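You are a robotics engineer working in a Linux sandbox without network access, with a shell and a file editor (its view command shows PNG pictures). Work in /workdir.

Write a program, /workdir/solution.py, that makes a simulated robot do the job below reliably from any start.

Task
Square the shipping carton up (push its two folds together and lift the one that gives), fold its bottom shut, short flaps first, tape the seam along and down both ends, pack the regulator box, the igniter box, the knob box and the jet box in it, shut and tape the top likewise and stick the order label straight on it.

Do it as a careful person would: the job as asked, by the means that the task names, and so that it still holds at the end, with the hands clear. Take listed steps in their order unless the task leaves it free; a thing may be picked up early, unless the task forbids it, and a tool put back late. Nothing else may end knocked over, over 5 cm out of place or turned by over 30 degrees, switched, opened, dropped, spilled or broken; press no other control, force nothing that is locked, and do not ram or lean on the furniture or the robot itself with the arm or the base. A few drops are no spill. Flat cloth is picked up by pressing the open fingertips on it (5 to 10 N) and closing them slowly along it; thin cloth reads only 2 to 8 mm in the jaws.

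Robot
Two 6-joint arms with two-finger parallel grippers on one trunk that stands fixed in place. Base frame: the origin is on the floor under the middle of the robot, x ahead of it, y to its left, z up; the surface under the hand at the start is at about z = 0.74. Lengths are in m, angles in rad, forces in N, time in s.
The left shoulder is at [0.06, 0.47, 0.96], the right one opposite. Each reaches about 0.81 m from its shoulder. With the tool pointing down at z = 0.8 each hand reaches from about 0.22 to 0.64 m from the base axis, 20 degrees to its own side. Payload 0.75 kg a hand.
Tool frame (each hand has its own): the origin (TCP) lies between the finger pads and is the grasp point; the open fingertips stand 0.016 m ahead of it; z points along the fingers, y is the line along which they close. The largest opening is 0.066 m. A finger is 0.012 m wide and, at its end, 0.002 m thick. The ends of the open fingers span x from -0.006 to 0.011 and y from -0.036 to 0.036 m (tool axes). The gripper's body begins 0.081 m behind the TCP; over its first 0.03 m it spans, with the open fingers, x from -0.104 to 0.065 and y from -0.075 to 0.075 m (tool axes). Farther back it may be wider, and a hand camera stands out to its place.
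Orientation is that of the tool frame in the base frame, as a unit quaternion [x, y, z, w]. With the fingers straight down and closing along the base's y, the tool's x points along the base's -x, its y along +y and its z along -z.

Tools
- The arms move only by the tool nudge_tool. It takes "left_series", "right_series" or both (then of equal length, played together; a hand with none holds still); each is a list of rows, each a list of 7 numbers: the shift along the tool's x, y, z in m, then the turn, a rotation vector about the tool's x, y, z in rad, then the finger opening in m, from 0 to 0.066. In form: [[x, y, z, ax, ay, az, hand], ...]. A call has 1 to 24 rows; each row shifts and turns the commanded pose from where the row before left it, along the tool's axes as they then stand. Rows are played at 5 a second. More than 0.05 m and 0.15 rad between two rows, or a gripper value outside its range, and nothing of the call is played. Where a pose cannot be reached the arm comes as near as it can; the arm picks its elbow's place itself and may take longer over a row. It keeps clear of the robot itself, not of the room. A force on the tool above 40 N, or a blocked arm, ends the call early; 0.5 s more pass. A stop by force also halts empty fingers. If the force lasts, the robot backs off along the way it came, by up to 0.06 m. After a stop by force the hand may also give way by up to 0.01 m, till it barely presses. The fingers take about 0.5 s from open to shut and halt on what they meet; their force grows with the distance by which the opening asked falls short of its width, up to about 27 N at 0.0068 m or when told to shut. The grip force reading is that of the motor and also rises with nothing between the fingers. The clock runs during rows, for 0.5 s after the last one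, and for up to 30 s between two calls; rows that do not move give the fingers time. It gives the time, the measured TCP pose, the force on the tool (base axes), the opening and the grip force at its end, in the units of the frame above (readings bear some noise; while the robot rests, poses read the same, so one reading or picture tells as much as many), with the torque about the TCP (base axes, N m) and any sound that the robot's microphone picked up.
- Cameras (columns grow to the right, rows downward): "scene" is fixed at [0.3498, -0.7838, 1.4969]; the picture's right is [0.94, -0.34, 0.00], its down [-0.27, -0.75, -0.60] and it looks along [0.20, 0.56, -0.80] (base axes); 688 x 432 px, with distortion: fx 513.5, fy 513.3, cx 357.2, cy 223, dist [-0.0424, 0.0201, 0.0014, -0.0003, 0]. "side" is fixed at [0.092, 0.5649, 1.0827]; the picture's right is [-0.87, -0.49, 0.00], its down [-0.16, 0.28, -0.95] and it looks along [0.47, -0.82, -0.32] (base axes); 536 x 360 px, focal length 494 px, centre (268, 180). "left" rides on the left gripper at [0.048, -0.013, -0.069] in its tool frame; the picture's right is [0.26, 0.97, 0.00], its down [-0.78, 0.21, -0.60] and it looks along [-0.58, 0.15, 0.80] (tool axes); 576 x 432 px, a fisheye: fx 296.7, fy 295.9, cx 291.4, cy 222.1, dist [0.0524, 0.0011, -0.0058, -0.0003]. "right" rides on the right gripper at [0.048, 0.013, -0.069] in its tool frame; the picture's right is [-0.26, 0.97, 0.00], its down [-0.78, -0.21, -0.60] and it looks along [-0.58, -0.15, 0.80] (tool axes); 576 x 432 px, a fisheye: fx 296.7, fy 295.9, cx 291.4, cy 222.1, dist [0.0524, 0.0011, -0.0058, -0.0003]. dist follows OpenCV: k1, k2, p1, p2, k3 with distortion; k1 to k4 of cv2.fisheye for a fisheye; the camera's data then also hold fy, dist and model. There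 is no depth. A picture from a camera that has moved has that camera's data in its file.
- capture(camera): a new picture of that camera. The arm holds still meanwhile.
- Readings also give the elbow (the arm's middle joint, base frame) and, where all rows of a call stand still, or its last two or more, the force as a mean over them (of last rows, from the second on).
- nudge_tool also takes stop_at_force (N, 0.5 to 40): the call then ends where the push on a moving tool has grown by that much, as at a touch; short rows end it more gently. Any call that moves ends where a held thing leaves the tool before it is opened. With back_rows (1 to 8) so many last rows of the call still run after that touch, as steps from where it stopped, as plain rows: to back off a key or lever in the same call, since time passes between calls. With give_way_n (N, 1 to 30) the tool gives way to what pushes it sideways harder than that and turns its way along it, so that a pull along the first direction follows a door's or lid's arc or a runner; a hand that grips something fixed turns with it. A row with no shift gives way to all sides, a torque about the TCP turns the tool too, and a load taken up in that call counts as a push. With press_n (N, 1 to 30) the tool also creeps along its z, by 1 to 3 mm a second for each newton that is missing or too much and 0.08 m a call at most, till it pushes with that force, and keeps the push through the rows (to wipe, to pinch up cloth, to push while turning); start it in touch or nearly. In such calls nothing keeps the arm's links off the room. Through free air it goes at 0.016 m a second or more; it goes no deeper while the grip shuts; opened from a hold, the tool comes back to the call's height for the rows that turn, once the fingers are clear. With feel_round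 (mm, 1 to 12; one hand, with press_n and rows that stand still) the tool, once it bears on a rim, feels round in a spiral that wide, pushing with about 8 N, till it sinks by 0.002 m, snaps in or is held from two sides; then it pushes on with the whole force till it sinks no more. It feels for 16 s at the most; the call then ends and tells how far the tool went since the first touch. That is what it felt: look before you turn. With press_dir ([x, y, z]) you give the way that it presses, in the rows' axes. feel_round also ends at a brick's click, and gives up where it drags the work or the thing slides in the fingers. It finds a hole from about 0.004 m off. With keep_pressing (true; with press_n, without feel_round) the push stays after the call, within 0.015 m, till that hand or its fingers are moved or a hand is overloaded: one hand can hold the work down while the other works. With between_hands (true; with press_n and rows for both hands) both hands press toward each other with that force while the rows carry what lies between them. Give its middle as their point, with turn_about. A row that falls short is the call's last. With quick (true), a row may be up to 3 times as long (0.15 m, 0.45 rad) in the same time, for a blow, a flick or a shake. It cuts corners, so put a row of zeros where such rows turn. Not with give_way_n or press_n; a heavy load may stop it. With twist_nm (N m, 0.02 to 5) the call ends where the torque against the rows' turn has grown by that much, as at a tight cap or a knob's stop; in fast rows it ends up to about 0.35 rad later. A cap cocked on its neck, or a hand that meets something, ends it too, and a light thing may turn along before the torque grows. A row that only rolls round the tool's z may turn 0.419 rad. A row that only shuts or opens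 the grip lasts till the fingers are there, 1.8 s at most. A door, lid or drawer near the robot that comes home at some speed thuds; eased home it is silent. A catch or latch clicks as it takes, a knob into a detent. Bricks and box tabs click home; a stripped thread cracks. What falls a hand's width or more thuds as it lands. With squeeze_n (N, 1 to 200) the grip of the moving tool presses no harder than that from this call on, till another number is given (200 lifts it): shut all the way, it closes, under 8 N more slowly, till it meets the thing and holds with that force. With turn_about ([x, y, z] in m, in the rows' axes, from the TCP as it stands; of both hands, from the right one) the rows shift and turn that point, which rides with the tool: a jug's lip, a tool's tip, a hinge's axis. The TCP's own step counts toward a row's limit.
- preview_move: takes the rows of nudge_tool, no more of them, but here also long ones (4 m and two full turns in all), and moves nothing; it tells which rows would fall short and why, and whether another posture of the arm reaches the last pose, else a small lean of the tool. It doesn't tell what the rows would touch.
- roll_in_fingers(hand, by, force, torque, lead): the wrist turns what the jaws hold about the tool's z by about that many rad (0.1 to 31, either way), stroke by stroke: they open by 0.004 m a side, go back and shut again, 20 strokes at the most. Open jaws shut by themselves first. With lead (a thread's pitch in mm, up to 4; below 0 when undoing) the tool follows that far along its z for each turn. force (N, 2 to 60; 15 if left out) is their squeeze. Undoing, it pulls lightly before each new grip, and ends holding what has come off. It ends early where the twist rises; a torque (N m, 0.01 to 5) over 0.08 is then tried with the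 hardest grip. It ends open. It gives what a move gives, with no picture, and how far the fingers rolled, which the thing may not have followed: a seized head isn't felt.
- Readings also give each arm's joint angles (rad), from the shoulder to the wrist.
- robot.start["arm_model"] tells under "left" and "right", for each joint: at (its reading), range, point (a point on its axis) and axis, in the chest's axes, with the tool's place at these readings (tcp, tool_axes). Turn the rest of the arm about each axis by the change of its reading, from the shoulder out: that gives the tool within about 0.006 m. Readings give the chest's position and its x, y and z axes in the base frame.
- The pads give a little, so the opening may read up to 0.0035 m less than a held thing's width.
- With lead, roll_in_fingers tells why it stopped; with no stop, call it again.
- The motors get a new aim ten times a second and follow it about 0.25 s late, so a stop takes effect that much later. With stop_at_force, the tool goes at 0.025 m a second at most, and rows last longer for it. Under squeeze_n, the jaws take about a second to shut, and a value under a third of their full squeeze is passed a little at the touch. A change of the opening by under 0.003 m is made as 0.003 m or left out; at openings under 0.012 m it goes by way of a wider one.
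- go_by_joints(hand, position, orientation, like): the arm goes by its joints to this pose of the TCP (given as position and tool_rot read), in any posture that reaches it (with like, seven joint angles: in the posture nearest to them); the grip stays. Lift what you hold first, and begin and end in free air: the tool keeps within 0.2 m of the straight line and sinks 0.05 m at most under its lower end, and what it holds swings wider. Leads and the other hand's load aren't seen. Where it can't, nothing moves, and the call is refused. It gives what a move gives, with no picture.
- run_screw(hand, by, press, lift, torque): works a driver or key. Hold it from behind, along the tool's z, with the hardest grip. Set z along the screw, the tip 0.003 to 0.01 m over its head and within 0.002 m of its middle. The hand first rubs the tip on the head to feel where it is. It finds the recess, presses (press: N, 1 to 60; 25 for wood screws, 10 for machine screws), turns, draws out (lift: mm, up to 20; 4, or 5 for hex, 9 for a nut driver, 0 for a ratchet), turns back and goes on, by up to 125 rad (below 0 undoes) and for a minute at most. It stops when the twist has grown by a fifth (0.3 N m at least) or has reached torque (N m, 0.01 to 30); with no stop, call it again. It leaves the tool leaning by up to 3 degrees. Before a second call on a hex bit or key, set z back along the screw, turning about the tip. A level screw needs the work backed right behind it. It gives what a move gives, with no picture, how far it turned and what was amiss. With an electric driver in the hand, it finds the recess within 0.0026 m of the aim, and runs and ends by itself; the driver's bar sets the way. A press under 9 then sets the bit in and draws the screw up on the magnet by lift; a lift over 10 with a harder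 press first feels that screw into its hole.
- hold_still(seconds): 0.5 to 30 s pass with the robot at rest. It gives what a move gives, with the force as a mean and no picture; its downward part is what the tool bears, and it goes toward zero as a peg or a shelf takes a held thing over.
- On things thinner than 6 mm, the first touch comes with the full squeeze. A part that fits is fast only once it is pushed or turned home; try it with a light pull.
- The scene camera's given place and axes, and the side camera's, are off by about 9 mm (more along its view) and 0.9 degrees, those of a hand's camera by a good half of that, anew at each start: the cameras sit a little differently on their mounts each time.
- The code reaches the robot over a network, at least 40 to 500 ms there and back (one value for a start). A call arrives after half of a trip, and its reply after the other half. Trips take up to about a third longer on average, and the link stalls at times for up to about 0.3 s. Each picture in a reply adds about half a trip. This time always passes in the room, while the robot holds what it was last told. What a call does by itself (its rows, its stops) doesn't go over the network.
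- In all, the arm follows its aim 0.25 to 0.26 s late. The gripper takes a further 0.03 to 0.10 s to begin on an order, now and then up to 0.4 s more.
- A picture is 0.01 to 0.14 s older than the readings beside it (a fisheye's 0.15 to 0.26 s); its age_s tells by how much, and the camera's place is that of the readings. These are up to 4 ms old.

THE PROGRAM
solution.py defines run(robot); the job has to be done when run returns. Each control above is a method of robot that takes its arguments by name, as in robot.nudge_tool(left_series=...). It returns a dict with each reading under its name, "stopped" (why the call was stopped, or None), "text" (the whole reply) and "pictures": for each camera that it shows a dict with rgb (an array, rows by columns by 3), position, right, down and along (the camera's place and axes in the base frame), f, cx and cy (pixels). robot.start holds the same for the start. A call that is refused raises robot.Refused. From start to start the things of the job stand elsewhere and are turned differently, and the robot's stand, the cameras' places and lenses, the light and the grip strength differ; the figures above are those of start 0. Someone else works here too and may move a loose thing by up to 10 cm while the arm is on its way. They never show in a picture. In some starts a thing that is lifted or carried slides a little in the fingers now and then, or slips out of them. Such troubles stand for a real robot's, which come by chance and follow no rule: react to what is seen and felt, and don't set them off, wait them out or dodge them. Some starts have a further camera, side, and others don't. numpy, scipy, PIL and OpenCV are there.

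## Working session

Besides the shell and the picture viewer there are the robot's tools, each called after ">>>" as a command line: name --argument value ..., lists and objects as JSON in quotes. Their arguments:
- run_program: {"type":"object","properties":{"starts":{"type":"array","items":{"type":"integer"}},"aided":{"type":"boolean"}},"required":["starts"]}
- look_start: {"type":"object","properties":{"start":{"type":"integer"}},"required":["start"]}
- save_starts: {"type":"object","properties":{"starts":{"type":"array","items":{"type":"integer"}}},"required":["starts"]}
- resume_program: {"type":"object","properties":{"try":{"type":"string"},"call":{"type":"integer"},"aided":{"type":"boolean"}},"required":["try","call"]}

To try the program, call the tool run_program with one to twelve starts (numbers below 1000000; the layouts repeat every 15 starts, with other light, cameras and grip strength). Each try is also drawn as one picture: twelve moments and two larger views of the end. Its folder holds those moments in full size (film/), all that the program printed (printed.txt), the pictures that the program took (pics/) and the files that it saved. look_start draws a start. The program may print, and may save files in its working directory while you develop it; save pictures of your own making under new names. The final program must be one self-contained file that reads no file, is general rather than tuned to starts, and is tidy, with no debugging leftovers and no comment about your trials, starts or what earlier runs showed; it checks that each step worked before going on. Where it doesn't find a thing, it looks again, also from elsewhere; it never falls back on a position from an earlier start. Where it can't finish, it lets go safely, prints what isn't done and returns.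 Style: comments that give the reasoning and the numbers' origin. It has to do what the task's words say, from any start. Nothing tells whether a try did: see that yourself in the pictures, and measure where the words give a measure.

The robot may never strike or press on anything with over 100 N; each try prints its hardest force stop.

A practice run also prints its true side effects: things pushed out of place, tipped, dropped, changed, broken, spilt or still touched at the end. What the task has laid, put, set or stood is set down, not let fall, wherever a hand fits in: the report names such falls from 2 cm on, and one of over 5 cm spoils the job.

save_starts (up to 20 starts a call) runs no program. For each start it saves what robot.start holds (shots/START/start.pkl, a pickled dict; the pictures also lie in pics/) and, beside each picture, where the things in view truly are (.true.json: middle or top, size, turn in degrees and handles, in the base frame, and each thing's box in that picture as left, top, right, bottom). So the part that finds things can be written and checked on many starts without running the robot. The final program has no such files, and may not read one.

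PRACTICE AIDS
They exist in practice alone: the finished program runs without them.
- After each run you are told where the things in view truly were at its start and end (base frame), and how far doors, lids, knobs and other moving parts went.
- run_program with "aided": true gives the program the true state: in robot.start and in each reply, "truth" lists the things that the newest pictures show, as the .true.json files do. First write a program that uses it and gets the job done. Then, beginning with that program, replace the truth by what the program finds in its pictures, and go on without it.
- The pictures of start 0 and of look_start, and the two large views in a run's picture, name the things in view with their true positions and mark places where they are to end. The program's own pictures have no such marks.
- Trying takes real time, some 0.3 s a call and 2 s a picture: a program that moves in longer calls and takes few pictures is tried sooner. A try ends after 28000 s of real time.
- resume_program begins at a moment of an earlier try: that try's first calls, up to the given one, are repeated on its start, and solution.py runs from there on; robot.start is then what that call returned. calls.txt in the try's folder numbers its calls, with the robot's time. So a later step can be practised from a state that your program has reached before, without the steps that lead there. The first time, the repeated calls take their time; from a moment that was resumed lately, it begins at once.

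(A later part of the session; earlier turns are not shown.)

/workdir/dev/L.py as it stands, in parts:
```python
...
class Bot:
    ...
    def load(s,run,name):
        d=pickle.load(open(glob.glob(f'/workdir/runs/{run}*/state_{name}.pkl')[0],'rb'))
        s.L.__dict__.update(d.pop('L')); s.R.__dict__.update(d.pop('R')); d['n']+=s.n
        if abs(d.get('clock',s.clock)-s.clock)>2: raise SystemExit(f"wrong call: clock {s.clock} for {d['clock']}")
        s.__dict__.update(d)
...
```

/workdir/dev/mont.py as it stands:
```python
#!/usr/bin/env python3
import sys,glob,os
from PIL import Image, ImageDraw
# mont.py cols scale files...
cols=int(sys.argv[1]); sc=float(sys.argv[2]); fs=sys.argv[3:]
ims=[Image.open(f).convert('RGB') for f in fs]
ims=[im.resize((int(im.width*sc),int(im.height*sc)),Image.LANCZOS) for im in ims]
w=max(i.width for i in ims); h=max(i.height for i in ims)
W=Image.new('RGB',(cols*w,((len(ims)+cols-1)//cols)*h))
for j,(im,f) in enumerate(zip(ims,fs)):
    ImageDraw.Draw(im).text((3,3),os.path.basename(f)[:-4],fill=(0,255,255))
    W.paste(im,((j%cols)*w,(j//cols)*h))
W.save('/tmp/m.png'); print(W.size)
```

```bash
cd /workdir; cat dev/steps0.py; for f in e3 e3b e3c e9; do echo "#### $f"; cat dev/$f.py; done
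```

```text
def carry(b,C1,psi,lift=0.015):
    L,R=b.L,b.R; C,u,v,w=stand(b); M=rz(np.radians(psi)-np.arctan2(-u[1],-u[0])); C1=np.array([*C1,0.74]); R.grip=0.05
    def path(be,k):
        be=np.radians(be); Rr=frame(-Z*np.cos(be)-u*np.sin(be),v*k); P=C-v*0.087+Z*(b.mem['seen']['carton']['centre'][2]-0.74+0.112)
        return [(P-Rr[:,2]*0.06+Z*0.02,Rr),(P,Rr),(P+Z*lift,Rr),(C1+M@(P-C)+Z*lift,M@Rr),(C1+M@(P-C)-Z*0.002,M@Rr)]
    tag,ch=pick(R,[(be/100,path(be,k),(be,k)) for be in(0,15,30,45) for k in(1,-1)]); p=path(*tag)
    b.joints(R,*p[0],like=ch[0]); b.go({R:p[0]},fix=1); b.go({R:p[1]},fix=1,step=0.01); b.jaws({R:0})
    for k in p[2:]: b.go({R:k},step=0.01,turn=0.06,fix=k is p[-1])
    b.jaws({R:0.04}); b.shift(R,-R.dR[:,2]*0.06+Z*0.02); cstate(b)
def longs(b,zh=0.927):
    L,R=b.L,b.R; C,u,v,w=stand(b); L.grip=R.grip=0.04; S={L:1,R:-1}; E={L:-1,R:1}; sg={}
    def pose(h,f,r=0.062,tau=10,beta=45,out=0.0,e=0.025,g=0.04,k=None):
        s=S[h]; f=np.radians(f); t=np.radians(tau); be=np.radians(beta); k=k or sg[h]
        P=C*[1,1,0]+Z*zh+v*s*0.087+u*E[h]*e+r*(Z*np.cos(f)-s*v*np.sin(f))+out*(s*v*np.cos(f)+Z*np.sin(f))
        return at(P,frame(-v*s*np.sin(t)-(Z*np.cos(be)+u*E[h]*np.sin(be))*np.cos(t),v*s*k),[0,k*g/2,0.016])
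    for h in(L,R):
        sg[h],ch=pick(h,[(0,[pose(h,f,k=k) for f in range(0,91,10)],k) for k in(1,-1) if pose(h,0,k=k)[1][2,0]<0])
        p,Rr=pose(h,0,out=0.012); b.joints(h,p+Z*0.06,Rr,like=ch[0])
    b.go({h:pose(h,0,out=0.012) for h in S},fix=1); cstate(b)
    for f0,f1 in((-8,35),(35,98)):
        b.follow({h:[pose(h,f,r=np.interp(f,[40,90],[0.066,0.053])) for f in np.linspace(f0,f1,int(abs(f1-f0)/4)+2)] for h in S}); cstate(b,f1)
    L.grip=0.066; b.go({L:pose(L,98,r=0.053,g=0.066)},touch=[L],step=0.004); b.go({L:pose(L,98,r=0.053,g=0.066,tau=0)},touch=[L]); cstate(b)
    b.shift(R,-R.dR[:,2]*0.08+Z*0.03); C,u,v,w=stand(b); k=np.sign(L.R[:,1]@v); be=np.radians(50)
    b.go({L:at(C*[1,1,0]+Z*(zh-0.014)+u*0.045,frame(-Z*np.cos(be)+u*np.sin(be),v*k),TIP)},touch=[L],step=0.008); cstate(b)
def fetch(b,Cg,yaw,zt=0.929):
    L,R=b.L,b.R; G=gun_grip(35,-0.04); RG=rz(np.radians(yaw)); p,Rt=Cg+RG@G[0],RG@G[1]; C,u,v,w=stand(b); t=-u
    def raised(e,yw,xy,dz=0):
        e=np.radians(e); return np.array([*xy,0.74+0.193*np.sin(e)+0.025*np.cos(e)+dz]),rz(np.radians(yw))@rot(Y*e)@G[1]
    psi=np.degrees(np.arctan2(t[1],t[0])); xy=np.array([0.43,-0.52])
    lift=[raised(e,yaw,p[:2]+(xy-p[:2])*e/50) for e in range(0,51,5)]
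    swing=[raised(np.interp(y,[110,psi+90],[50,90]),y,xy,np.interp(y,[yaw,yaw+20],[0,0.06])) for y in np.linspace(yaw,psi+90,16)]
    pre=gun_tool(G,C*[1,1,0]-t*0.17+Z*(zt-0.055),gun_axes(t,-30))
    _,ch=pick(R,[(0,[(p+Z*0.14,Rt)]+lift+swing+[pre],0)],reach=0.603)
    b.joints(R,p+Z*0.14,Rt,like=ch[0]); R.grip=0.05
    b.go({R:(p+Z*0.05,Rt)},fix=1); b.snap('right'); b.go({R:(p,Rt)},step=0.01,fix=1); b.jaws({R:0})
    b.follow({R:dense(lift,0.012,0.06)}); log(regrip(b,G)[1][:,2],G[1][:,2])
    b.follow({R:dense(swing,0.02,0.1)},[R]); b.go({R:pre},fix=1); G=b.mem['G']=regrip(b,G); log(G); b.go({R:gun_tool(G,C*[1,1,0]-t*0.16+Z*(zt-0.055),gun_axes(t,-30))},fix=1); gshow(b,G,C,t)
def stroke(b,C,t,zt):
    L,R=b.L,b.R; G=b.mem['G']; v=-np.cross(Z,t); O=C*[1,1,0]+Z*zt
    def path(*pts): return dense([(R.dp,R.dR)]+[gun_tool(G,O+t*s+Z*z,gun_axes(t,f)) for s,z,f in pts],0.006,0.05)[1:]
    def mv(*pts): b.follow({R:path(*pts)}); gshow(b,G,C,t); cstate(b,pts[-1])
    b.shift(L,-Z*0.012,touch=True)
    mv((-0.15,-0.055,-20),(-0.104,-0.055,-20)); mv((-0.104,-0.008,-20)); mv((-0.114,0.006,-20),(-0.118,0.018,-16),(-0.119,0.018,-8),(-0.119,-0.006,-8),(-0.07,-0.007,0))
    b.shift(L,Z*0.065); L.grip=0
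    def side(dz,e=0.062): 
        d=unit(t*np.cos(1.1)+v*np.sin(1.1)); be=np.radians(45); return at(C*[1,1,0]+v*e+Z*(zt+dz),frame(-Z*np.cos(be)-d*np.sin(be),np.cross(Z,d)*np.sign(L.R[:,1]@np.cross(Z,d))),TIP)
    b.go({L:side(0.02)},fix=1); b.go({L:side(-0.026)},touch=[L],step=0.006)
    mv((0.02,-0.009,15),(0.11,-0.014,48)); b.go({L:side(-0.028,0.012)},touch=[L],step=0.01); mv((0.134,-0.012,50),(0.141,-0.01,52),(0.106,-0.008,52)); mv((0.106,-0.05,52)); b.snap('left')
    mv((0.14,-0.057,45),(0.15,-0.057,20)); mv((0.16,-0.057,8)); mv((0.2,-0.057,8)); mv((0.24,-0.057,8))
    b.shift(L,Z*0.1+v*0.05)
def peek(b,h,cam,tg):
    p,Rr=aim(h.side,np.array(cam),tg,Z); b.jaws({h:OPEN})
    _,ch=pick(h,[(0,[(p,Rr)],0)],reach=0.603); b.joints(h,p,Rr,like=ch[0]); b.snap(h.side)
def stow(b,Cg,yaw,t):
    L,R=b.L,b.R; G=b.mem['G']; RG=rz(np.radians(yaw)); p=Cg+RG@G[0]
    def raised(e,yw,xy,dz=0):
        e=np.radians(e); return np.array([*xy,0.74+0.193*np.sin(e)+0.025*np.cos(e)+dz]),rz(np.radians(yw))@rot(Y*e)@G[1]
    psi=np.degrees(np.arctan2(t[1],t[0])); xy=np.array([0.43,-0.52])
    lift=[raised(e,yaw,p[:2]+(xy-p[:2])*e/50,0.01*(e>0)) for e in range(0,51,5)]
    swing=[raised(np.interp(y,[110,psi+90],[50,90]),y,xy,np.interp(y,[yaw,yaw+20],[0.01,0.06])) for y in np.linspace(yaw,psi+90,16)]
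    b.shift(R,Z*0.12); b.go({R:(swing[-1][0]*[1,1,0]+Z*R.dp[2],swing[-1][1])},step=0.03)
    b.follow({R:dense([(R.dp,R.dR)]+swing[::-1],0.02,0.1)[1:]},[R]); log(b.truth.get('red tape gun'))
    b.follow({R:dense(lift[::-1],0.012,0.06)}); log(b.truth.get('red tape gun')); b.snap('scene')
    b.jaws({R:0.05}); b.shift(R,-R.dR[:,2]*0.05+Z*0.08); log(b.truth.get('red tape gun'))

def shorts(b,zh):
    L,R=b.L,b.R; C,u,v,w=stand(b); g=L.grip=R.grip=0.04; S={L:-1,R:1}; sg={}
    def pose(h,f,r=0.066,tau=30,out=0.002,e=0.0,k=None):
        s=S[h]; f=np.radians(f); t=np.radians(tau); k=k or sg[h]
        P=C*[1,1,0]+Z*zh+u*s*0.117+v*s*e+r*(Z*np.cos(f)-s*u*np.sin(f))+out*(s*u*np.cos(f)+Z*np.sin(f))
        return at(P,frame(-u*s*np.sin(t)-Z*np.cos(t),u*s*k),[0,k*g/2,0.016])
    for h in(L,R):
        sg[h],ch=pick(h,[(0,[pose(h,f,k=k) for f in range(0,131,10)],k) for k in(1,-1) if pose(h,0,k=k)[1][:,0]@v<0]); p,Rr=pose(h,0,out=0.012)
        b.joints(h,p+Z*0.08,Rr,like=ch[0])
    b.go({h:pose(h,0,out=0.012) for h in S},fix=1); cstate(b)
    for f0,f1 in((-8,50),(50,120),(120,60)):
        b.follow({h:[pose(h,f,r=np.interp(f,[90,120],[0.066,0.04]),tau=np.interp(f,[80,125],[30,15])) for f in np.linspace(f0,f1,int(abs(f1-f0)/4)+2)] for h in S}); cstate(b,f1)
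    b.go({h:(h.dp+Z*0.03,h.dR) for h in(L,R)}); C,u,v,w=stand(b)
    def pose(h,g,d,tau=5,out=0.008,e=0.015):
        s=S[h]; t=np.radians(tau); k=sg[h]
        P=C*[1,1,0]+Z*(zh-d)+u*s*(0.124+out)-v*e
        return at(P,frame(-u*s*np.sin(t)-Z*np.cos(t),u*s*k),[0,k*g/2,0.016])
    def to(g,d,**k):
        L.grip=R.grip=g; b.go({h:pose(h,g,d) for h in S},**k); cstate(b,(g,d,L.gap,R.gap))
    to(0.064,-0.04,fix=1); to(0.064,0.035,touch=[L,R],step=0.006)
    for g in(0.045,0.03,0.02,0.014): to(g,0.035,touch=[L,R],step=0.002)
    b.snap('left'); to(0.064,0.035,touch=[L,R],step=0.004); to(0.064,-0.05,step=0.01); b.go({h:(h.dp+Z*0.06,h.dR) for h in(L,R)})
def move_box(b,name,P1,a1,tilts=(0,10,-10,20,-20,30,-30),over=0.98,side=0,via=None):
    """P1: centre of the box's underside; a1: direction of its long side"""
    L=b.L; T=b.mem['seen'][name+' box']; sz=np.array(T['size']); P0=np.array(T['centre'])-Z*sz[2]/2; a0=az(T['yaw']+90*(sz[1]>sz[0])); w=min(sz[:2]); opts=[]
    dz=sz[2]-0.005
    def path(k0,k1,be):
        out=[]
        for P,a in((P0,a0*k0 if abs(k0)==1 else np.cross(Z,a0)*k0/2),(P1,a1*k1)):
            Rr=frame(-Z*np.cos(np.radians(be))+a*np.sin(np.radians(be)),np.cross(Z,a)); out.append((P+Z*dz,Rr))
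        (p0,R0),(p1,R1)=out; up=lambda p,z:p*[1,1,0]+Z*max(z,p[2]+0.05); q1=p1 if via is None else p1+via
        return [(up(p0,0.85),R0),(p0,R0),(up(p0,over),R0),(up(q1,over),R1),(q1+Z*0.012,R1),(p1+Z*0.008,R1),(p1-Z*0.001,R1),(up(q1,over),R1)]
    K0=(1,-1) if abs(sz[0]-sz[1])>0.002 else(1,-1,2,-2)
    for be in tilts:
        try:
            k1,c1=pick(L,[(0,path(1,k,be)[3:],k) for k in(1,-1) if not side or path(1,k,be)[-1][1][:,0]@a1*side>0])
            k0,c0=pick(L,[(20*max(0,0.015-gapto(b,*path(k,k1,be)[1])),path(k,k1,be)[:3],k) for k in K0]); break
        except SystemExit: pass
    p=path(k0,k1,be); L.grip=OPEN
    b.joints(L,*p[0],like=c0[0]); b.go({L:p[0]},fix=1); b.go({L:p[1]},step=0.01,fix=1); b.jaws({L:0})
    b.go({L:p[2]}); b.joints(L,*p[3],like=c1[0]); b.go({L:p[3]},fix=1); b.go({L:p[4]},step=0.012); cstate(b); b.go({L:p[5]},step=0.008); b.go({L:p[6]},step=0.004,touch=[L]); b.snap('side'); cstate(b); b.jaws({L:min(OPEN,w+0.014)}); b.go({L:p[7]}); cstate(b)
    log('   box',name,b.truth.get(name+' box',{}).get('centre'),'aim',P1+Z*sz[2]/2)
    b.mem['seen'][name+' box']=dict(T,centre=P1+Z*sz[2]/2,yaw=np.degrees(np.arctan2(a1[1],a1[0]))-90*(sz[1]>sz[0]))
def flip(b,C,t,B,yaw):
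    L,R=b.L,b.R; L.grip=R.grip=0.066; S={L:1,R:-1}; v=-np.cross(Z,t); C=C*[1,1,0]+Z*0.85; M=np.array([0.43,-0.06,0.96]); B=np.array([*B,0.823]); ax=unit(t*0.124+v*0.089)
    def pose(h,Cc,rho,gam,out,yw,k):
        Q=rz(np.radians(yw))@rot(ax*np.radians(rho)); n=-S[h]*unit(t+v); g=np.radians(gam)
        P=Cc+Q@(S[h]*(t*0.124+v*0.089)-n*out)
        return at(P,Q@frame(n*np.cos(g)-Z*np.sin(g),k*np.cross(n,Z)),[0,0,0.016-0.033/np.cos(g)])
    q=-0.011; g=25
    def path(h,k,w):
        key=[(C+Z*0.1,0,g,0.06,0),(C,0,g,0.03,0),(C,0,g,q,0),(C+Z*0.02,0,g,q,0),(M,0,0,q,0),(M,w*90,0,q,0),(M,w*180,0,q,0),(B+Z*0.04,w*180,-g,q,yaw),(B-Z*0.003,w*180,-g,q,yaw),(B,w*180,-g,0.03,yaw),(B+Z*0.09,w*180,-g,0.07,yaw)]
        return [[pose(h,*[np.asarray(x)+(np.asarray(y)-x)*s for x,y in zip(a,c)],k) for s in np.linspace(0,1,n+1)] for a,c,n in zip(key,key[1:],(5,8,5,10,15,15,12,8,4,4))]
    for w in(-1,1):
        try: ch={h:pick(h,[(0,sum(path(h,k,w),[]),k) for k in(1,-1) if pose(h,C,0,0,0,0,k)[1][2,0]>0]) for h in S}; break
        except SystemExit: pass
    P={h:path(h,ch[h][0],w) for h in S}
    for h in S: p,Rr=P[h][0][0]; b.joints(h,p,Rr,like=ch[h][1][0])
    b.go({h:P[h][0][0] for h in S}); b.go({h:P[h][0][-1] for h in S},fix=1); cstate(b)
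    for i in range(1,10):
        b.follow({h:P[h][i][1:] for h in S},S if i>7 else ()); cstate(b,i)
        log('      gf',L.gf,R.gf)
        if i==2 and b.mem.get('test'):
            b.go({h:(h.dp-h.dR[:,2]*[1,1,0]*0.03,h.dR) for h in S},step=0.003,touch=S); cstate(b); b.mem['test']=0; b.go({h:(h.dp+Z*0.1,h.dR) for h in S}); b.snap('side'); b.snap('scene'); C,u,v,w=stand(b); return flip(b,C,-u,B[:2],yaw)
        if i==2 and b.truth and b.mem['seen']['carton']['centre'][2]<0.884: b.snap('left'); return
#### e3
def run(robot):
    b=Bot(robot); L,R=b.L,b.R
    c=b.truth['carton']; a=np.radians(c['yaw']); u=np.array([np.cos(a),np.sin(a),0]); v=np.cross(Z,u); O=np.array([*c['centre'][:2],0.74])
    b.mem.update(u=u,v=v,O=O)
    def RL(t): t=np.radians(t); return frame(-Z*np.cos(t)+u*np.sin(t),-u)
    def RR(t): t=np.radians(t); return frame(-Z*np.cos(t)-u*np.sin(t),-u)
    PL=O-u*0.14; PR=O+u*0.305
    gl=lambda P,t,g=0.066:at(P,RL(t),[0,g/2+0.001,0.016])
    gr=lambda P,t,g=0.0:at(P,RR(t),[0,-g/2,0.016])
    R.grip=0
    b.go({L:gl(PL+Z*0.12,30),R:gr(PR+Z*0.12,5)},step=0.03)
    b.go({L:gl(PL+Z*0.012,30),R:gr(PR+Z*0.012,5)},fix=1)
    b.go({L:gl(PL-Z*0.003,30),R:gr(PR+Z*0.002,5)},touch=[L,R],step=0.004)
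    b.save('a')
    for i in range(12):
        b.go({L:(L.dp+u*0.004,L.dR),R:(R.dp-u*0.005,R.dR)},touch=[L,R]); cstate(b)
        if i==4: b.snap('left'); b.snap('right')
        if b.last['stopped']: break
    b.snap('left'); b.snap('right')
#### e3b
def run(robot):
    b=Bot(robot); b.load('011','a'); L,R=b.L,b.R; u=b.mem['u']
    def RL(t): t=np.radians(t); return frame(-Z*np.cos(t)+u*np.sin(t),-u)
    b.go({L:(L.dp+u*0.016,L.dR),R:(R.dp-u*0.015,R.dR)},touch=[L,R],step=0.004)
    b.go({R:(R.dp-u*0.03,R.dR)},touch=[R],step=0.004)
    P0=R.p.copy(); PL=L.dp+L.dR@[0,0.034,0.016]
    def arc(t,sq):
        t=np.radians(t); return (P0+0.17*(u*(np.cos(t)-1)+Z*(np.sin(t)-np.sin(np.radians(2))))-u*sq,R.dR)
    b.follow({R:[arc(t,0.028-0.001*max(0,t-8)) for t in np.arange(3,25,1.0)]}); cstate(b)
    for g,t in ((0.055,33),(0.044,36),(0.033,40),(0.022,44),(0.011,48),(0.0,52)):
        L.grip=g; b.go({L:at(PL,RL(t),[0,g/2+0.001,0.016])},touch=[L],step=0.003)
    cstate(b); b.save('b')
    for t0 in (25,45,65,80):
        b.follow({R:[arc(t,0.008) for t in np.arange(t0,t0+(20 if t0<60 else 15)+0.1,2.0)]}); cstate(b)
    b.snap('scene'); b.snap('side'); b.save('c')
    b.follow({R:[arc(t,0.0) for t in np.arange(95,50,-3.0)]}); cstate(b)
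    b.shift(R,u*0.03+Z*0.03); cstate(b)
    b.call('hold_still',seconds=10); cstate(b); b.snap('scene');
#### e3c
def run(robot):
    b=Bot(robot); L,R=b.L,b.R; L.grip=0; b.snap('scene')
    O,u,v=cframe(b); th=wall(b)
    def RR(t): t=np.radians(t); return frame(-Z*np.cos(t)-u*np.sin(t),-u)
    def cradle(t,down,side=0.0):
        tau=min(30,90-t/2); a=np.radians(t); k=np.radians(tau)
        C=O+0.12*u+Z*0.0035+0.17*(u*np.cos(a)+Z*np.sin(a))+Z*0.0035+u*0.0035*np.tan(min(a/2,(np.pi-a)/2))
        d=0.068/np.cos(k) if t<60 else 0.068*(np.cos(k)+np.sin(k)/np.tan(a))
        return at(C-u*(d+side)-Z*down,RR(tau),[0,0.034,0.016])
    R.grip=OPEN
    b.go({R:cradle(th,-0.04,-0.02)}); b.go({R:cradle(th,-0.005,-0.01)},fix=1); cstate(b)
    b.follow({R:[cradle(t,0.001) for t in np.arange(th,85,2.0)]}); cstate(b)
    b.go({R:cradle(88,0.004)},touch=[R]); cstate(b)
    b.shift(L,-u*0.02+Z*0.12); cstate(b); b.shift(L,-u*0.15+Z*0.1); b.save('d'); th=88
    for t1 in (120,135,150):
        b.follow({R:[cradle(t,0.004) for t in np.arange(th,t1+0.1,2.0)]}); cstate(b,'bent'); b.snap('scene')
        b.follow({R:[cradle(t,0.002) for t in np.arange(t1,89,-3.0)]}); cstate(b,'back')
        b.shift(R,Z*0.06+u*0.04,step=0.005); cstate(b,'free')
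        th=wall(b); O,u,v=cframe(b); b.save(f'e{t1}')
        if t1==150: break
        b.go({R:cradle(th,-0.04,-0.02)}); b.go({R:cradle(th,-0.005,-0.005)}); b.go({R:cradle(th,0.004)},touch=[R],step=0.004); cstate(b)
#### e9
def run(robot):
    b=Bot(robot); L,R=b.L,b.R; L.grip=0; R.grip=0.05
    O,u,v,n,th=cpose(b); log(O,u,v,n,th); a=np.radians(th); w=u*np.cos(a)+n*np.sin(a)
    b.shift(L,-u*0.02+Z*0.12); b.shift(L,-u*0.15+Z*0.1); b.shift(R,Z*0.14+u*0.05)
    P=O+w*0.168-v*0.118; C=O+w*0.084; best=None
    pit=np.radians(22)
    for yaw in (25,35,15):
      for s in (1,-1):
        k=np.radians(yaw); R0=frame(v*np.cos(k)-u*np.sin(k),s*n)
        def pose(f,lift=0.03):
            M=rot(-u*np.radians(f)); c=C.copy(); c[:2]+=(np.array([0.41,-0.12])-C[:2])*f/90
            low=min((M@(q-C))[2] for q in (O+v*0.136,O-v*0.136,O+v*0.136+w*0.168))
            c[2]=0.742-low+lift*np.sin(np.radians(2*f))
            return c+M@(P-C),rot(-u*max(pit,np.radians(f)))@R0
        path=[pose(f) for f in np.arange(0,90.1,3)]; R1=path[0][1]
        pre=[(P-R1[:,2]*0.05+Z*0.1,R1),(P-R1[:,2]*0.05,R1)]
        ch=chain('right',pre+path); log(yaw,s,R0[:,0],[(c[0].round(1),c[-1].round(1)) for c in ch])
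        if ch and best is None: best=(ch[0],pre,path)
    ch,pre,path=best
    b.joints(R,*pre[0],like=ch[0]); b.go({R:pre[1]},fix=1); b.go({R:path[0]},step=0.01,fix=1); cstate(b); b.jaws({R:0.015}); R.grip=0; b.snap('scene')
    for i in range(0,30,6):
        b.follow({R:path[i+1:i+7]}); cstate(b)
        if i==12: b.snap('scene')
    b.snap('scene'); b.save('a'); b.jaws({R:0.03}); cstate(b); b.go({R:(R.dp-R.dR[:,2]*0.07,R.dR)}); b.snap('scene'); cstate(b); log(cpose(b)); b.save('b')
```

```bash
cd /workdir; for f in e32 e33 e34 cal3 vt mock; do echo "#### $f"; cat dev/$f.py; done; cat dev/mk dev/lg dev/pm
```

```text
#### e32
def lab(b,tag=''):
    for k in b.truth:
        if 'label' in k and 'feeder' not in k: log('   LABEL',tag,{x:y for x,y in b.truth[k].items() if x not in('name','box')},re.findall(r'heard.*',b.last['text']))
def run(robot):
    b=Bot(robot); L,R=b.L,b.R
    S=b.mem['seen']
    S.update({'carton':dict(centre=[0.379,-0.154,0.876],yaw=-41,tilt=0),'carton inside':dict(top=[0.436,-0.088,0.921]),'left wall':dict(now=87.7),
      'igniter box':dict(centre=[0.501,0.209,0.755],yaw=177,size=[0.045,0.085,0.03])})
    C,u,v,w=stand(b)
    move_box(b,'igniter',np.array([0.53,0.345,0.74]),X,over=0.85)
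    peek(b,R,(0.58,-0.3,0.93),(0.72,-0.2,0.85))
    a=az(-18); E=np.array([0.668,0.168,0.815])-a*0.057
    def tool(P,d,pitch,k=1):
        p=np.radians(pitch); z=d*np.cos(p)-Z*np.sin(p); return at(P,frame(z,Z*k),TIP)
    k,ch=pick(L,[(0,[tool(E-a*0.06+Z*0.1,a,15,k),tool(E+a*0.018,a,15,k),tool(E+Z*0.15,a,15,k),tool(C*[1,1,0]+v*0.045-u*0.04+Z*0.95,u,20,k)],k) for k in(1,-1)])
    L.grip=0.03
    b.joints(L,*tool(E-a*0.06+Z*0.1,a,15,k),like=ch[0]); b.go({L:tool(E-a*0.03+Z*0.005,a,15,k)},fix=1); b.snap('left'); b.snap('side'); lab(b)
    b.go({L:tool(E+a*0.017-Z*0.002,a,15,k)},fix=1,step=0.008); b.jaws({L:0}); b.snap('left'); b.snap('side'); lab(b); b.save('a')
    for i,d in enumerate((-a*0.01+Z*0.01,-a*0.02+Z*0.02,-a*0.03+Z*0.02,-a*0.04+Z*0.04)):
        b.shift(L,d,step=0.005); b.snap('side'); lab(b,i)
    b.snap('left'); b.mem.update(k=k); b.save('b')
#### e33
def lab(b,tag=''):
    for k in b.truth:
        if 'label' in k and 'feeder' not in k: log('   LABEL',tag,{x:y for x,y in b.truth[k].items() if x not in('name','box','size')},re.findall(r'heard.*',b.last['text']))
def run(robot):
    b=Bot(robot); b.load('058','b'); L,R=b.L,b.R; k=b.mem['k']; C=np.array([0.436,-0.088,0.929]); u=az(-41); v=az(49); T=C+v*0.044; log(T)
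    def tool(P,d,pitch,k=1):
        p=np.radians(pitch); z=d*np.cos(p)-Z*np.sin(p); return at(P,frame(z,Z*k),TIP)
    def pr(s,dz,e=0.0,g=0):
        return at(T+u*s+v*e+Z*dz,frame(-Z+v*0.5-u*0.15,u),TIP)
    _,ch=pick(R,[(0,[pr(0.04,0.08),pr(0.04,0),pr(-0.05,0)],0)]); R.grip=0; b.joints(R,*pr(0.06,0.14,-0.05),like=ch[0])
    b.shift(L,Z*0.13); b.go({L:tool(T-u*0.026+Z*0.075,u,22,k)},fix=1); b.snap('side'); lab(b)
    def seq(*hs):
        for h,s in hs: b.go({L:tool(T-u*s+Z*h,u,22,k)},step=0.005); b.snap('side'); lab(b,h)
    seq((0.05,0.026),(0.025,0.036),(0.008,0.04))
    b.go({R:pr(0.04,0.03)},fix=1); b.snap('right'); b.go({R:pr(0.04,-0.015)},step=0.005,touch=[R]); b.snap('side'); lab(b,'pressed'); b.save('a')
    b.jaws({L:0.008}); b.snap('side'); lab(b,'open')
    b.shift(L,-u*0.02,step=0.004); b.snap('side'); lab(b,'out'); b.shift(L,-u*0.04+Z*0.01,step=0.006); b.snap('side'); lab(b,'out'); b.shift(L,-u*0.06+Z*0.05)
    b.go({R:pr(-0.05,-0.012)},step=0.008,touch=[R]); b.shift(R,Z*0.1); b.snap('right'); b.shift(R,Z*0.05-v*0.1); b.snap('side'); lab(b,'end'); b.save('b')
#### e34
def run(robot):
    b=Bot(robot); L,R=b.L,b.R; T0=dict(b.truth)
    c=b.truth.get('carton') or dict(centre=[0.45,-0.15,0.74],yaw=-90); u=az(c['yaw']); M=np.array(c['centre'])+u*0.085; v=np.cross(Z,u)
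    K=np.array([M+u*i*0.205+v*j*0.136 for i in(-1,1) for j in(-1,1)]); rng=np.random.default_rng(int(abs(M[0]*1e4))); data=[]
    home=np.array([0.2,-0.2,1.4,0,1.2,0])
    for h,o in((R,L),(L,R)):
        b.follow({o:b.route(o,home*[-2,1,1,1,1,1])},[o]); qs=[]
        while len(qs)<22:
            q=np.array([rng.uniform(0,1.2),rng.uniform(-0.3,0.9),rng.uniform(0.6,2.4),rng.uniform(-2.8,2.8),rng.uniform(0.3,2.0),rng.uniform(-2.9,2.9)])
            p,Rr=fk(h.side,q); cp=p+Rr@CAMP[h.side]; d=(K-cp)@(Rr@CAMR[h.side]); ax=np.degrees(np.arctan2(d[:,0],d[:,2])); ay=np.degrees(np.arctan2(d[:,1],np.hypot(d[:,0],d[:,2])))
            if b.room(h.side,q)>0.05 and p[0]<0.6 and cp[2]>0.92 and ((np.abs(ax)<48)&(ay>-36)&(ay<16)).sum()>=3 and np.linalg.norm(cp-M)<0.6: qs.append(q)
        while qs:
            q=qs.pop(int(np.argmin([np.abs(k-h.q).max() for k in qs])))
            b.follow({h:b.route(h,q)},[h]); b.call('hold_still',seconds=0.5); r=b.call('capture',camera=h.side)
            data.append(dict(side=h.side,q=h.q.copy(),way=h.way.copy(),p=h.p,R=h.R,pic=r['pictures'][h.side],truth=r.get('truth')))
    pickle.dump(dict(data=data,start=robot.start),open('cal.pkl','wb'))
#### cal3
exec(open('/workdir/dev/vt.py').read())
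old=pickle.load(open('/workdir/dev/cal1.pkl','rb')); rng=np.random.default_rng(0)
TASK={'left':[(np.array(p),frame(-Z+np.array(d),np.array(y))) for p,d,y in (((0.4,0.1,0.78),(0,0,0),Y),((0.4,0.25,0.78),(0,0,0),X),((0.4,-0.05,0.85),(0.6,-0.6,0),X+Y),((0.55,0.15,0.81),(4,0,0),Z))],
 'right':[(np.array(p),frame(-Z+np.array(d),np.array(y))) for p,d,y in (((0.43,-0.45,0.76),(0,0,0),Y),((0.5,-0.16,0.9),(0,0.4,0),Y),((0.55,-0.58,0.77),(0.6,0,0),Y),((0.35,-0.1,0.98),(0.6,0.6,0.6),X-Y))]}
for run in ('060_start8','060_start3','060_start20'):
  D=pickle.load(open(f'/workdir/runs/{run}/cal.pkl','rb')); T={t['name']:t for t in D['start']['truth']}; X0=[o['x'] for o in old if o['run']==run]
  O=np.array(T['shipping carton']['centre']); yaw=bearing(np.array(T['shipping carton back wall']['centre'])-T['shipping carton left wall']['centre'])
  A={k:FakeArm(k) for k in('left','right')}
  for k in A: shot(A[k],np.delete(D['start'][k+'_joint angles'],2),D['start']['pictures'][k])
  S=[shot(A[d['side']],d['q'],d['pic']) for d in D['data']]; ref=None
  for trial in range(4):
    t0=time.time(); idx=range(44) if trial==0 else np.r_[rng.choice(22,6,False),22+rng.choice(22,6,False)]
    car=Thing('carton','card',flat,[O[0],O[1],yaw],detail=24); things=[car]+[Thing(n,c,box_shape(s),[*T[n]['centre'][:2],T[n]['yaw']+90]) for n,(c,s) in BOXES.items()]
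    truth=[t.pose.copy() for t in things]; sh=[S[i] for i in idx]
    cal=[(a.offset,0,np.radians([0.7,0.5,0.5,2.5,2.5,2.5])) for a in A.values()]+[(a.mount_error,0,[0.008]*3+[0.0035]*3) for a in A.values()]
    if trial==0:
        for i in idx: S[i].slack[:]=X0[i][:3]
        for sp in (0.02,0.005,0.002): adjust([(s,car) for s in sh],cal+[(s.slack,0,sp) for s in sh],(12,8))
        for s in sh: s.slack[:]=0
    tally=adjust([(s,t) for s in sh for t in things],cal+[loose(t) for t in things],(6,4,3,3))
    poses=[forward(k,inverse(k,p)[0]+A[k].offset) for k in A for p in TASK[k]]
    if ref is None: ref=poses; print(run,[(np.degrees(a.offset).round(1),(a.mount_error[3:]*1000).round()) for a in A.values()]); sheet([draw(s,things,0.6) for s in sh[::6]],4)
    print('  ',*[((t.pose-p)*[1000,1000,1]).round(1) for t,p in zip(things,truth)],'fit',(tally[:,0].sum()/tally[:,1].sum()).round(2),'tcp',np.array([np.linalg.norm(a[0]-b[0])*1000 for a,b in zip(poses,ref)]).round(1),round(max(np.degrees(np.linalg.norm(rotvec(a[1].T@b[1]))) for a,b in zip(poses,ref)),1),round(time.time()-t0))
#### vt
"""offline helpers"""
import sys,json,os
for f in ('a_head','b_vision','c_models'): exec(open(f'/workdir/src/{f}.py').read())
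class FakeArm:
    def __init__(s,side): s.side=side; s.offset=np.zeros(6); s.mount_error=np.zeros(6); s.table_tone=None
def shot(arm,q,pic): arm.q=np.array(q); return Shot(arm,pic)
def draw(s,things,sc=0.48):
    im=np.clip(s.rgb[...,::-1],0,255).astype(np.uint8).copy()
    for t in things:
        i,px,nr=s.outline(t)
        if len(i)<8: continue
        off,cl=s.edges(t,px,nr,3)
        for a,g in zip(px,(cl>0.2)&(np.abs(off)<2)): cv2.circle(im,tuple(a.round().astype(int)),1,(0,255,0) if g else (255,0,255),-1)
    return cv2.resize(im,None,fx=sc,fy=sc,interpolation=cv2.INTER_AREA)
def sheet(ims,cols):
    ims=list(ims)
    while len(ims)%cols: ims.append(ims[0]*0)
    cv2.imwrite('/tmp/m.png',np.vstack([np.hstack(ims[i:i+cols]) for i in range(0,len(ims),cols)]))
#### mock
import sys,numpy as np,pickle,os
from scipy.spatial.transform import Rotation as Rot
class Mock:
    """kinematics only: plays rows exactly"""
    class Refused(Exception): pass
    def __init__(s,g,q=None,truth=None):
        s.g=g; s.t=0; s.truth=truth; s.q=q or {'left':np.array([0.955,0.532,0.946,0,1.677,0.953]),'right':np.array([0.583,0.257,1.456,0,1.44,0.579])}
        s.P={k:g['fk'](k,v) for k,v in s.q.items()}; s.gap={'left':0.066,'right':0.066}; s.start=s.reply()
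    def reply(s,text=''):
        r={'clock':s.t,'stopped':None,'text':text,'pictures':{}}
        for k in s.q:
            p,R=s.g['fk'](k,s.q[k]); r.update({k+'_position':list(p),k+'_tool_rot':list(Rot.from_matrix(R).as_quat()),k+'_contact_force':[0,0,0],k+'_moment':[0,0,0],k+'_finger_gap':s.gap[k],k+'_gripper_force':0,k+'_joint angles':list(np.insert(s.q[k],2,0))})
        if s.truth: r['truth']=s.truth
        return r
    def nudge_tool(s,**a):
        text=''
        for k in s.q:
            rows=a.get(k+'_series',[]); assert len(rows)<=24
            for row in rows:
                assert np.linalg.norm(row[:3])<=0.05 and np.linalg.norm(row[3:6])<=0.15 and 0<=row[6]<=0.066,row
                p,R=s.P[k]; s.P[k]=(p+R@row[:3],R@Rot.from_rotvec(row[3:6]).as_matrix()); s.gap[k]=row[6]
                c=s.g['ik'](k,*s.P[k]); q=min(c,key=lambda q:np.abs(q-s.q[k]).sum()) if c else None
                if q is None or np.abs(q-s.q[k]).max()>0.9: print('MOCK out of reach',k,s.P[k][0].round(3),s.q[k].round(1)); text='out of reach'; s.P[k]=(p,R); break
                s.q[k]=q
        s.t+=0.2*len(rows)+0.8
        return s.reply(text)
    def go_by_joints(s,hand,position,orientation,like):
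        print('MOCK go_by_joints',hand); s.q[hand]=np.delete(like,2); s.P[hand]=s.g['fk'](hand,s.q[hand]); return s.reply()
    def hold_still(s,seconds): s.t+=seconds; return s.reply()
    def capture(s,camera):
        s.t+=0.5; return dict(pictures={camera:dict(position=[0,0,0],right=[1,0,0],down=[0,1,0],along=[0,0,1],f=300,cx=0,cy=0)},text='')
if __name__=='__main__':
    os.chdir('/tmp'); g={}; exec(open('/workdir/solution.py').read(),g); m=Mock(g); g['run'](m); print('mock ok',round(m.t),'s')
#!/bin/bash
cd /workdir/dev; cat "$@" > ../solution.py; python3 -m py_compile ../solution.py
#!/usr/bin/env python3
import sys,glob,re,os
d=os.environ.get('RUN') and glob.glob('/workdir/runs/'+os.environ['RUN']+'*')[0] or sorted(glob.glob('/workdir/runs/*'))[-1]
calls=[(int(l.split()[0]),float(l.split()[1]),l.split()[3]) for l in open(d+'/calls.txt') if re.match(r'\d+ [\d.]+ s',l)]
for l in open(d+'/log.txt'):
    m=re.match(r'SAVED (\S+) clock ([\d.]+)',l)
    if m: l=f"SAVED {m[1]} {os.path.basename(d)} call {min((c for c in calls if c[2]!='capture'),key=lambda c:abs(c[1]-float(m[2])))[0]}"
    l=re.sub(r' +',' ',l.rstrip()).replace('[ ','[').replace(' ]',']').replace('. ',' ').replace('.]',']').replace('-0 ','0 ').replace('-0]','0]')
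    if re.search(sys.argv[1] if len(sys.argv)>1 else '.',l): print(l[:int(sys.argv[2]) if len(sys.argv)>2 else 200])
#!/bin/bash
# pm cols scale [pattern]: montage of the last run's own pictures
cd /workdir/runs; cd $(ls | tail -1); /workdir/dev/mont.py $1 $2 $(ls pics/*.png | grep -v '/000_' | grep -E "${3:-.}" | tail -n ${4:-100})
```

View /workdir/start0/pics/000_scene.png

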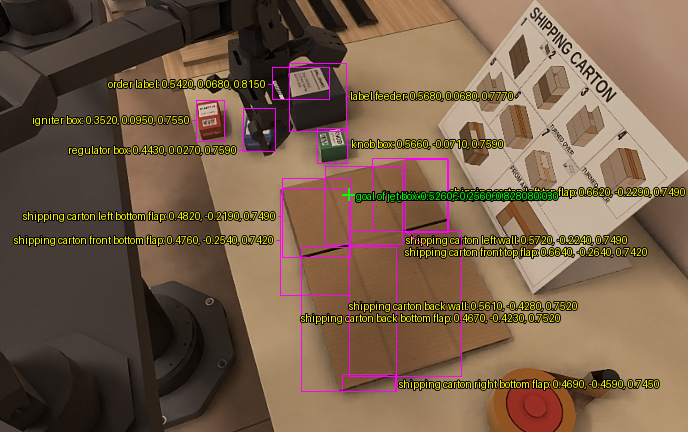

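```bash
cd /workdir; ls shots shots/0 shots/0/pics; python3 - <<'E'
import json,glob
for s in range(15):
    T={}
    for f in glob.glob(f'/workdir/shots/{s}/pics/*.true.json'):
        j=json.load(open(f))
        for t in (j if isinstance(j,list) else j.get('things',j)): T[t['name']]=t
    o=f'{s:2d} '
    for k,n in (('shipping carton','C'),('regulator box','reg'),('igniter box','ign'),('knob box','kn'),('jet box','jet'),('red tape gun','gun'),('order label','lab')):
        t=T.get(k)
        o+=f"{n}({t['centre'][0]*100:.0f},{t['centre'][1]*100:.0f},{t['yaw']:.0f}) " if t else f'{n}? '
    print(o,[k for k in T if not any(w in k for w in ('carton','box','gun','label'))])
E
/workdir/dev/mont.py 4 0.5 $(for s in 0 1 2 3 4 5 6 7 8 9 10 11 12 13 14; do echo shots/$s/pics/000_scene.png; done)
```

```text
shots:
0
1
10
11
12
13
14
2
3
4
5
6
7
8
9

shots/0:
pics
start.pkl

shots/0/pics:
000_left.json
000_left.png
000_left.true.json
000_right.json
000_right.png
000_right.true.json
000_scene.json
000_scene.png
000_scene.true.json
000_side.json
000_side.png
000_side.true.json
 0 C(57,-26,-93) reg(44,3,161) ign(35,10,-6) kn(57,-7,-98) jet(45,19,140) gun? lab(54,7,-92)  []
 1 C(40,-5,-91) reg(36,28,-21) ign(48,32,178) kn(43,17,69) jet(33,14,31) gun? lab(57,30,-99)  []
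 2 C? reg(33,7,77) ign(39,16,3) kn(50,-2,-141) jet(48,20,-156) gun? lab(57,9,-90)  []
 3 C(45,-13,-90) reg(31,10,-164) ign(40,24,-28) kn(46,4,141) jet(52,25,-146) gun? lab(57,14,-90)  []
 4 C(50,-13,-90) reg(42,6,41) ign(35,22,-17) kn(53,15,177) jet(51,26,31) gun? lab(62,14,-90)  []
 5 C(45,-18,-90) reg(42,3,-42) ign(35,16,-135) kn(55,-2,-32) jet(49,13,-14) gun? lab(57,9,-90)  ['rack post']
 6 C(43,-14,-68) reg(44,26,-101) ign(35,10,65) kn(45,6,-110) jet(34,27,-14) gun? lab(60,10,-96)  ['rack post']
 7 C(45,-8,-90) reg(34,14,29) ign(35,30,-43) kn(54,8,-76) jet(48,19,-76) gun? lab(57,19,-90)  []
 8 C(44,-17,-84) reg(40,11,-75) ign(50,21,177) kn(50,9,-97) jet(43,29,-87) gun? lab(67,17,-108)  []
 9 C(45,-13,-90) reg(35,4,-180) ign(52,3,-83) kn(38,23,145) jet(47,18,-9) gun? lab(57,14,-90)  []
10 C(45,-14,-92) reg(37,10,-36) ign(41,29,-32) kn(48,5,136) jet(56,7,86) gun? lab(54,23,-107)  []
11 C(42,-26,-84) reg(40,-4,137) ign(47,12,-91) kn(50,-5,96) jet(34,12,-176) gun? lab(57,4,-90)  ['rack post', 'parts board']
12 C(38,-10,-81) reg(38,8,-101) ign(41,28,-82) kn(55,3,5) jet(41,19,-116) gun? lab(57,13,-88)  []
13 C(50,-25,-107) reg(40,-4,-92) ign(38,8,89) kn(46,20,114) jet(56,18,103) gun? lab(57,4,-98)  ['rack post']
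14 C(43,-14,-71) reg(36,22,67) ign(32,10,166) kn(45,5,-161) jet(48,16,-37) gun? lab(58,14,-98)  []
(1376, 864)
```

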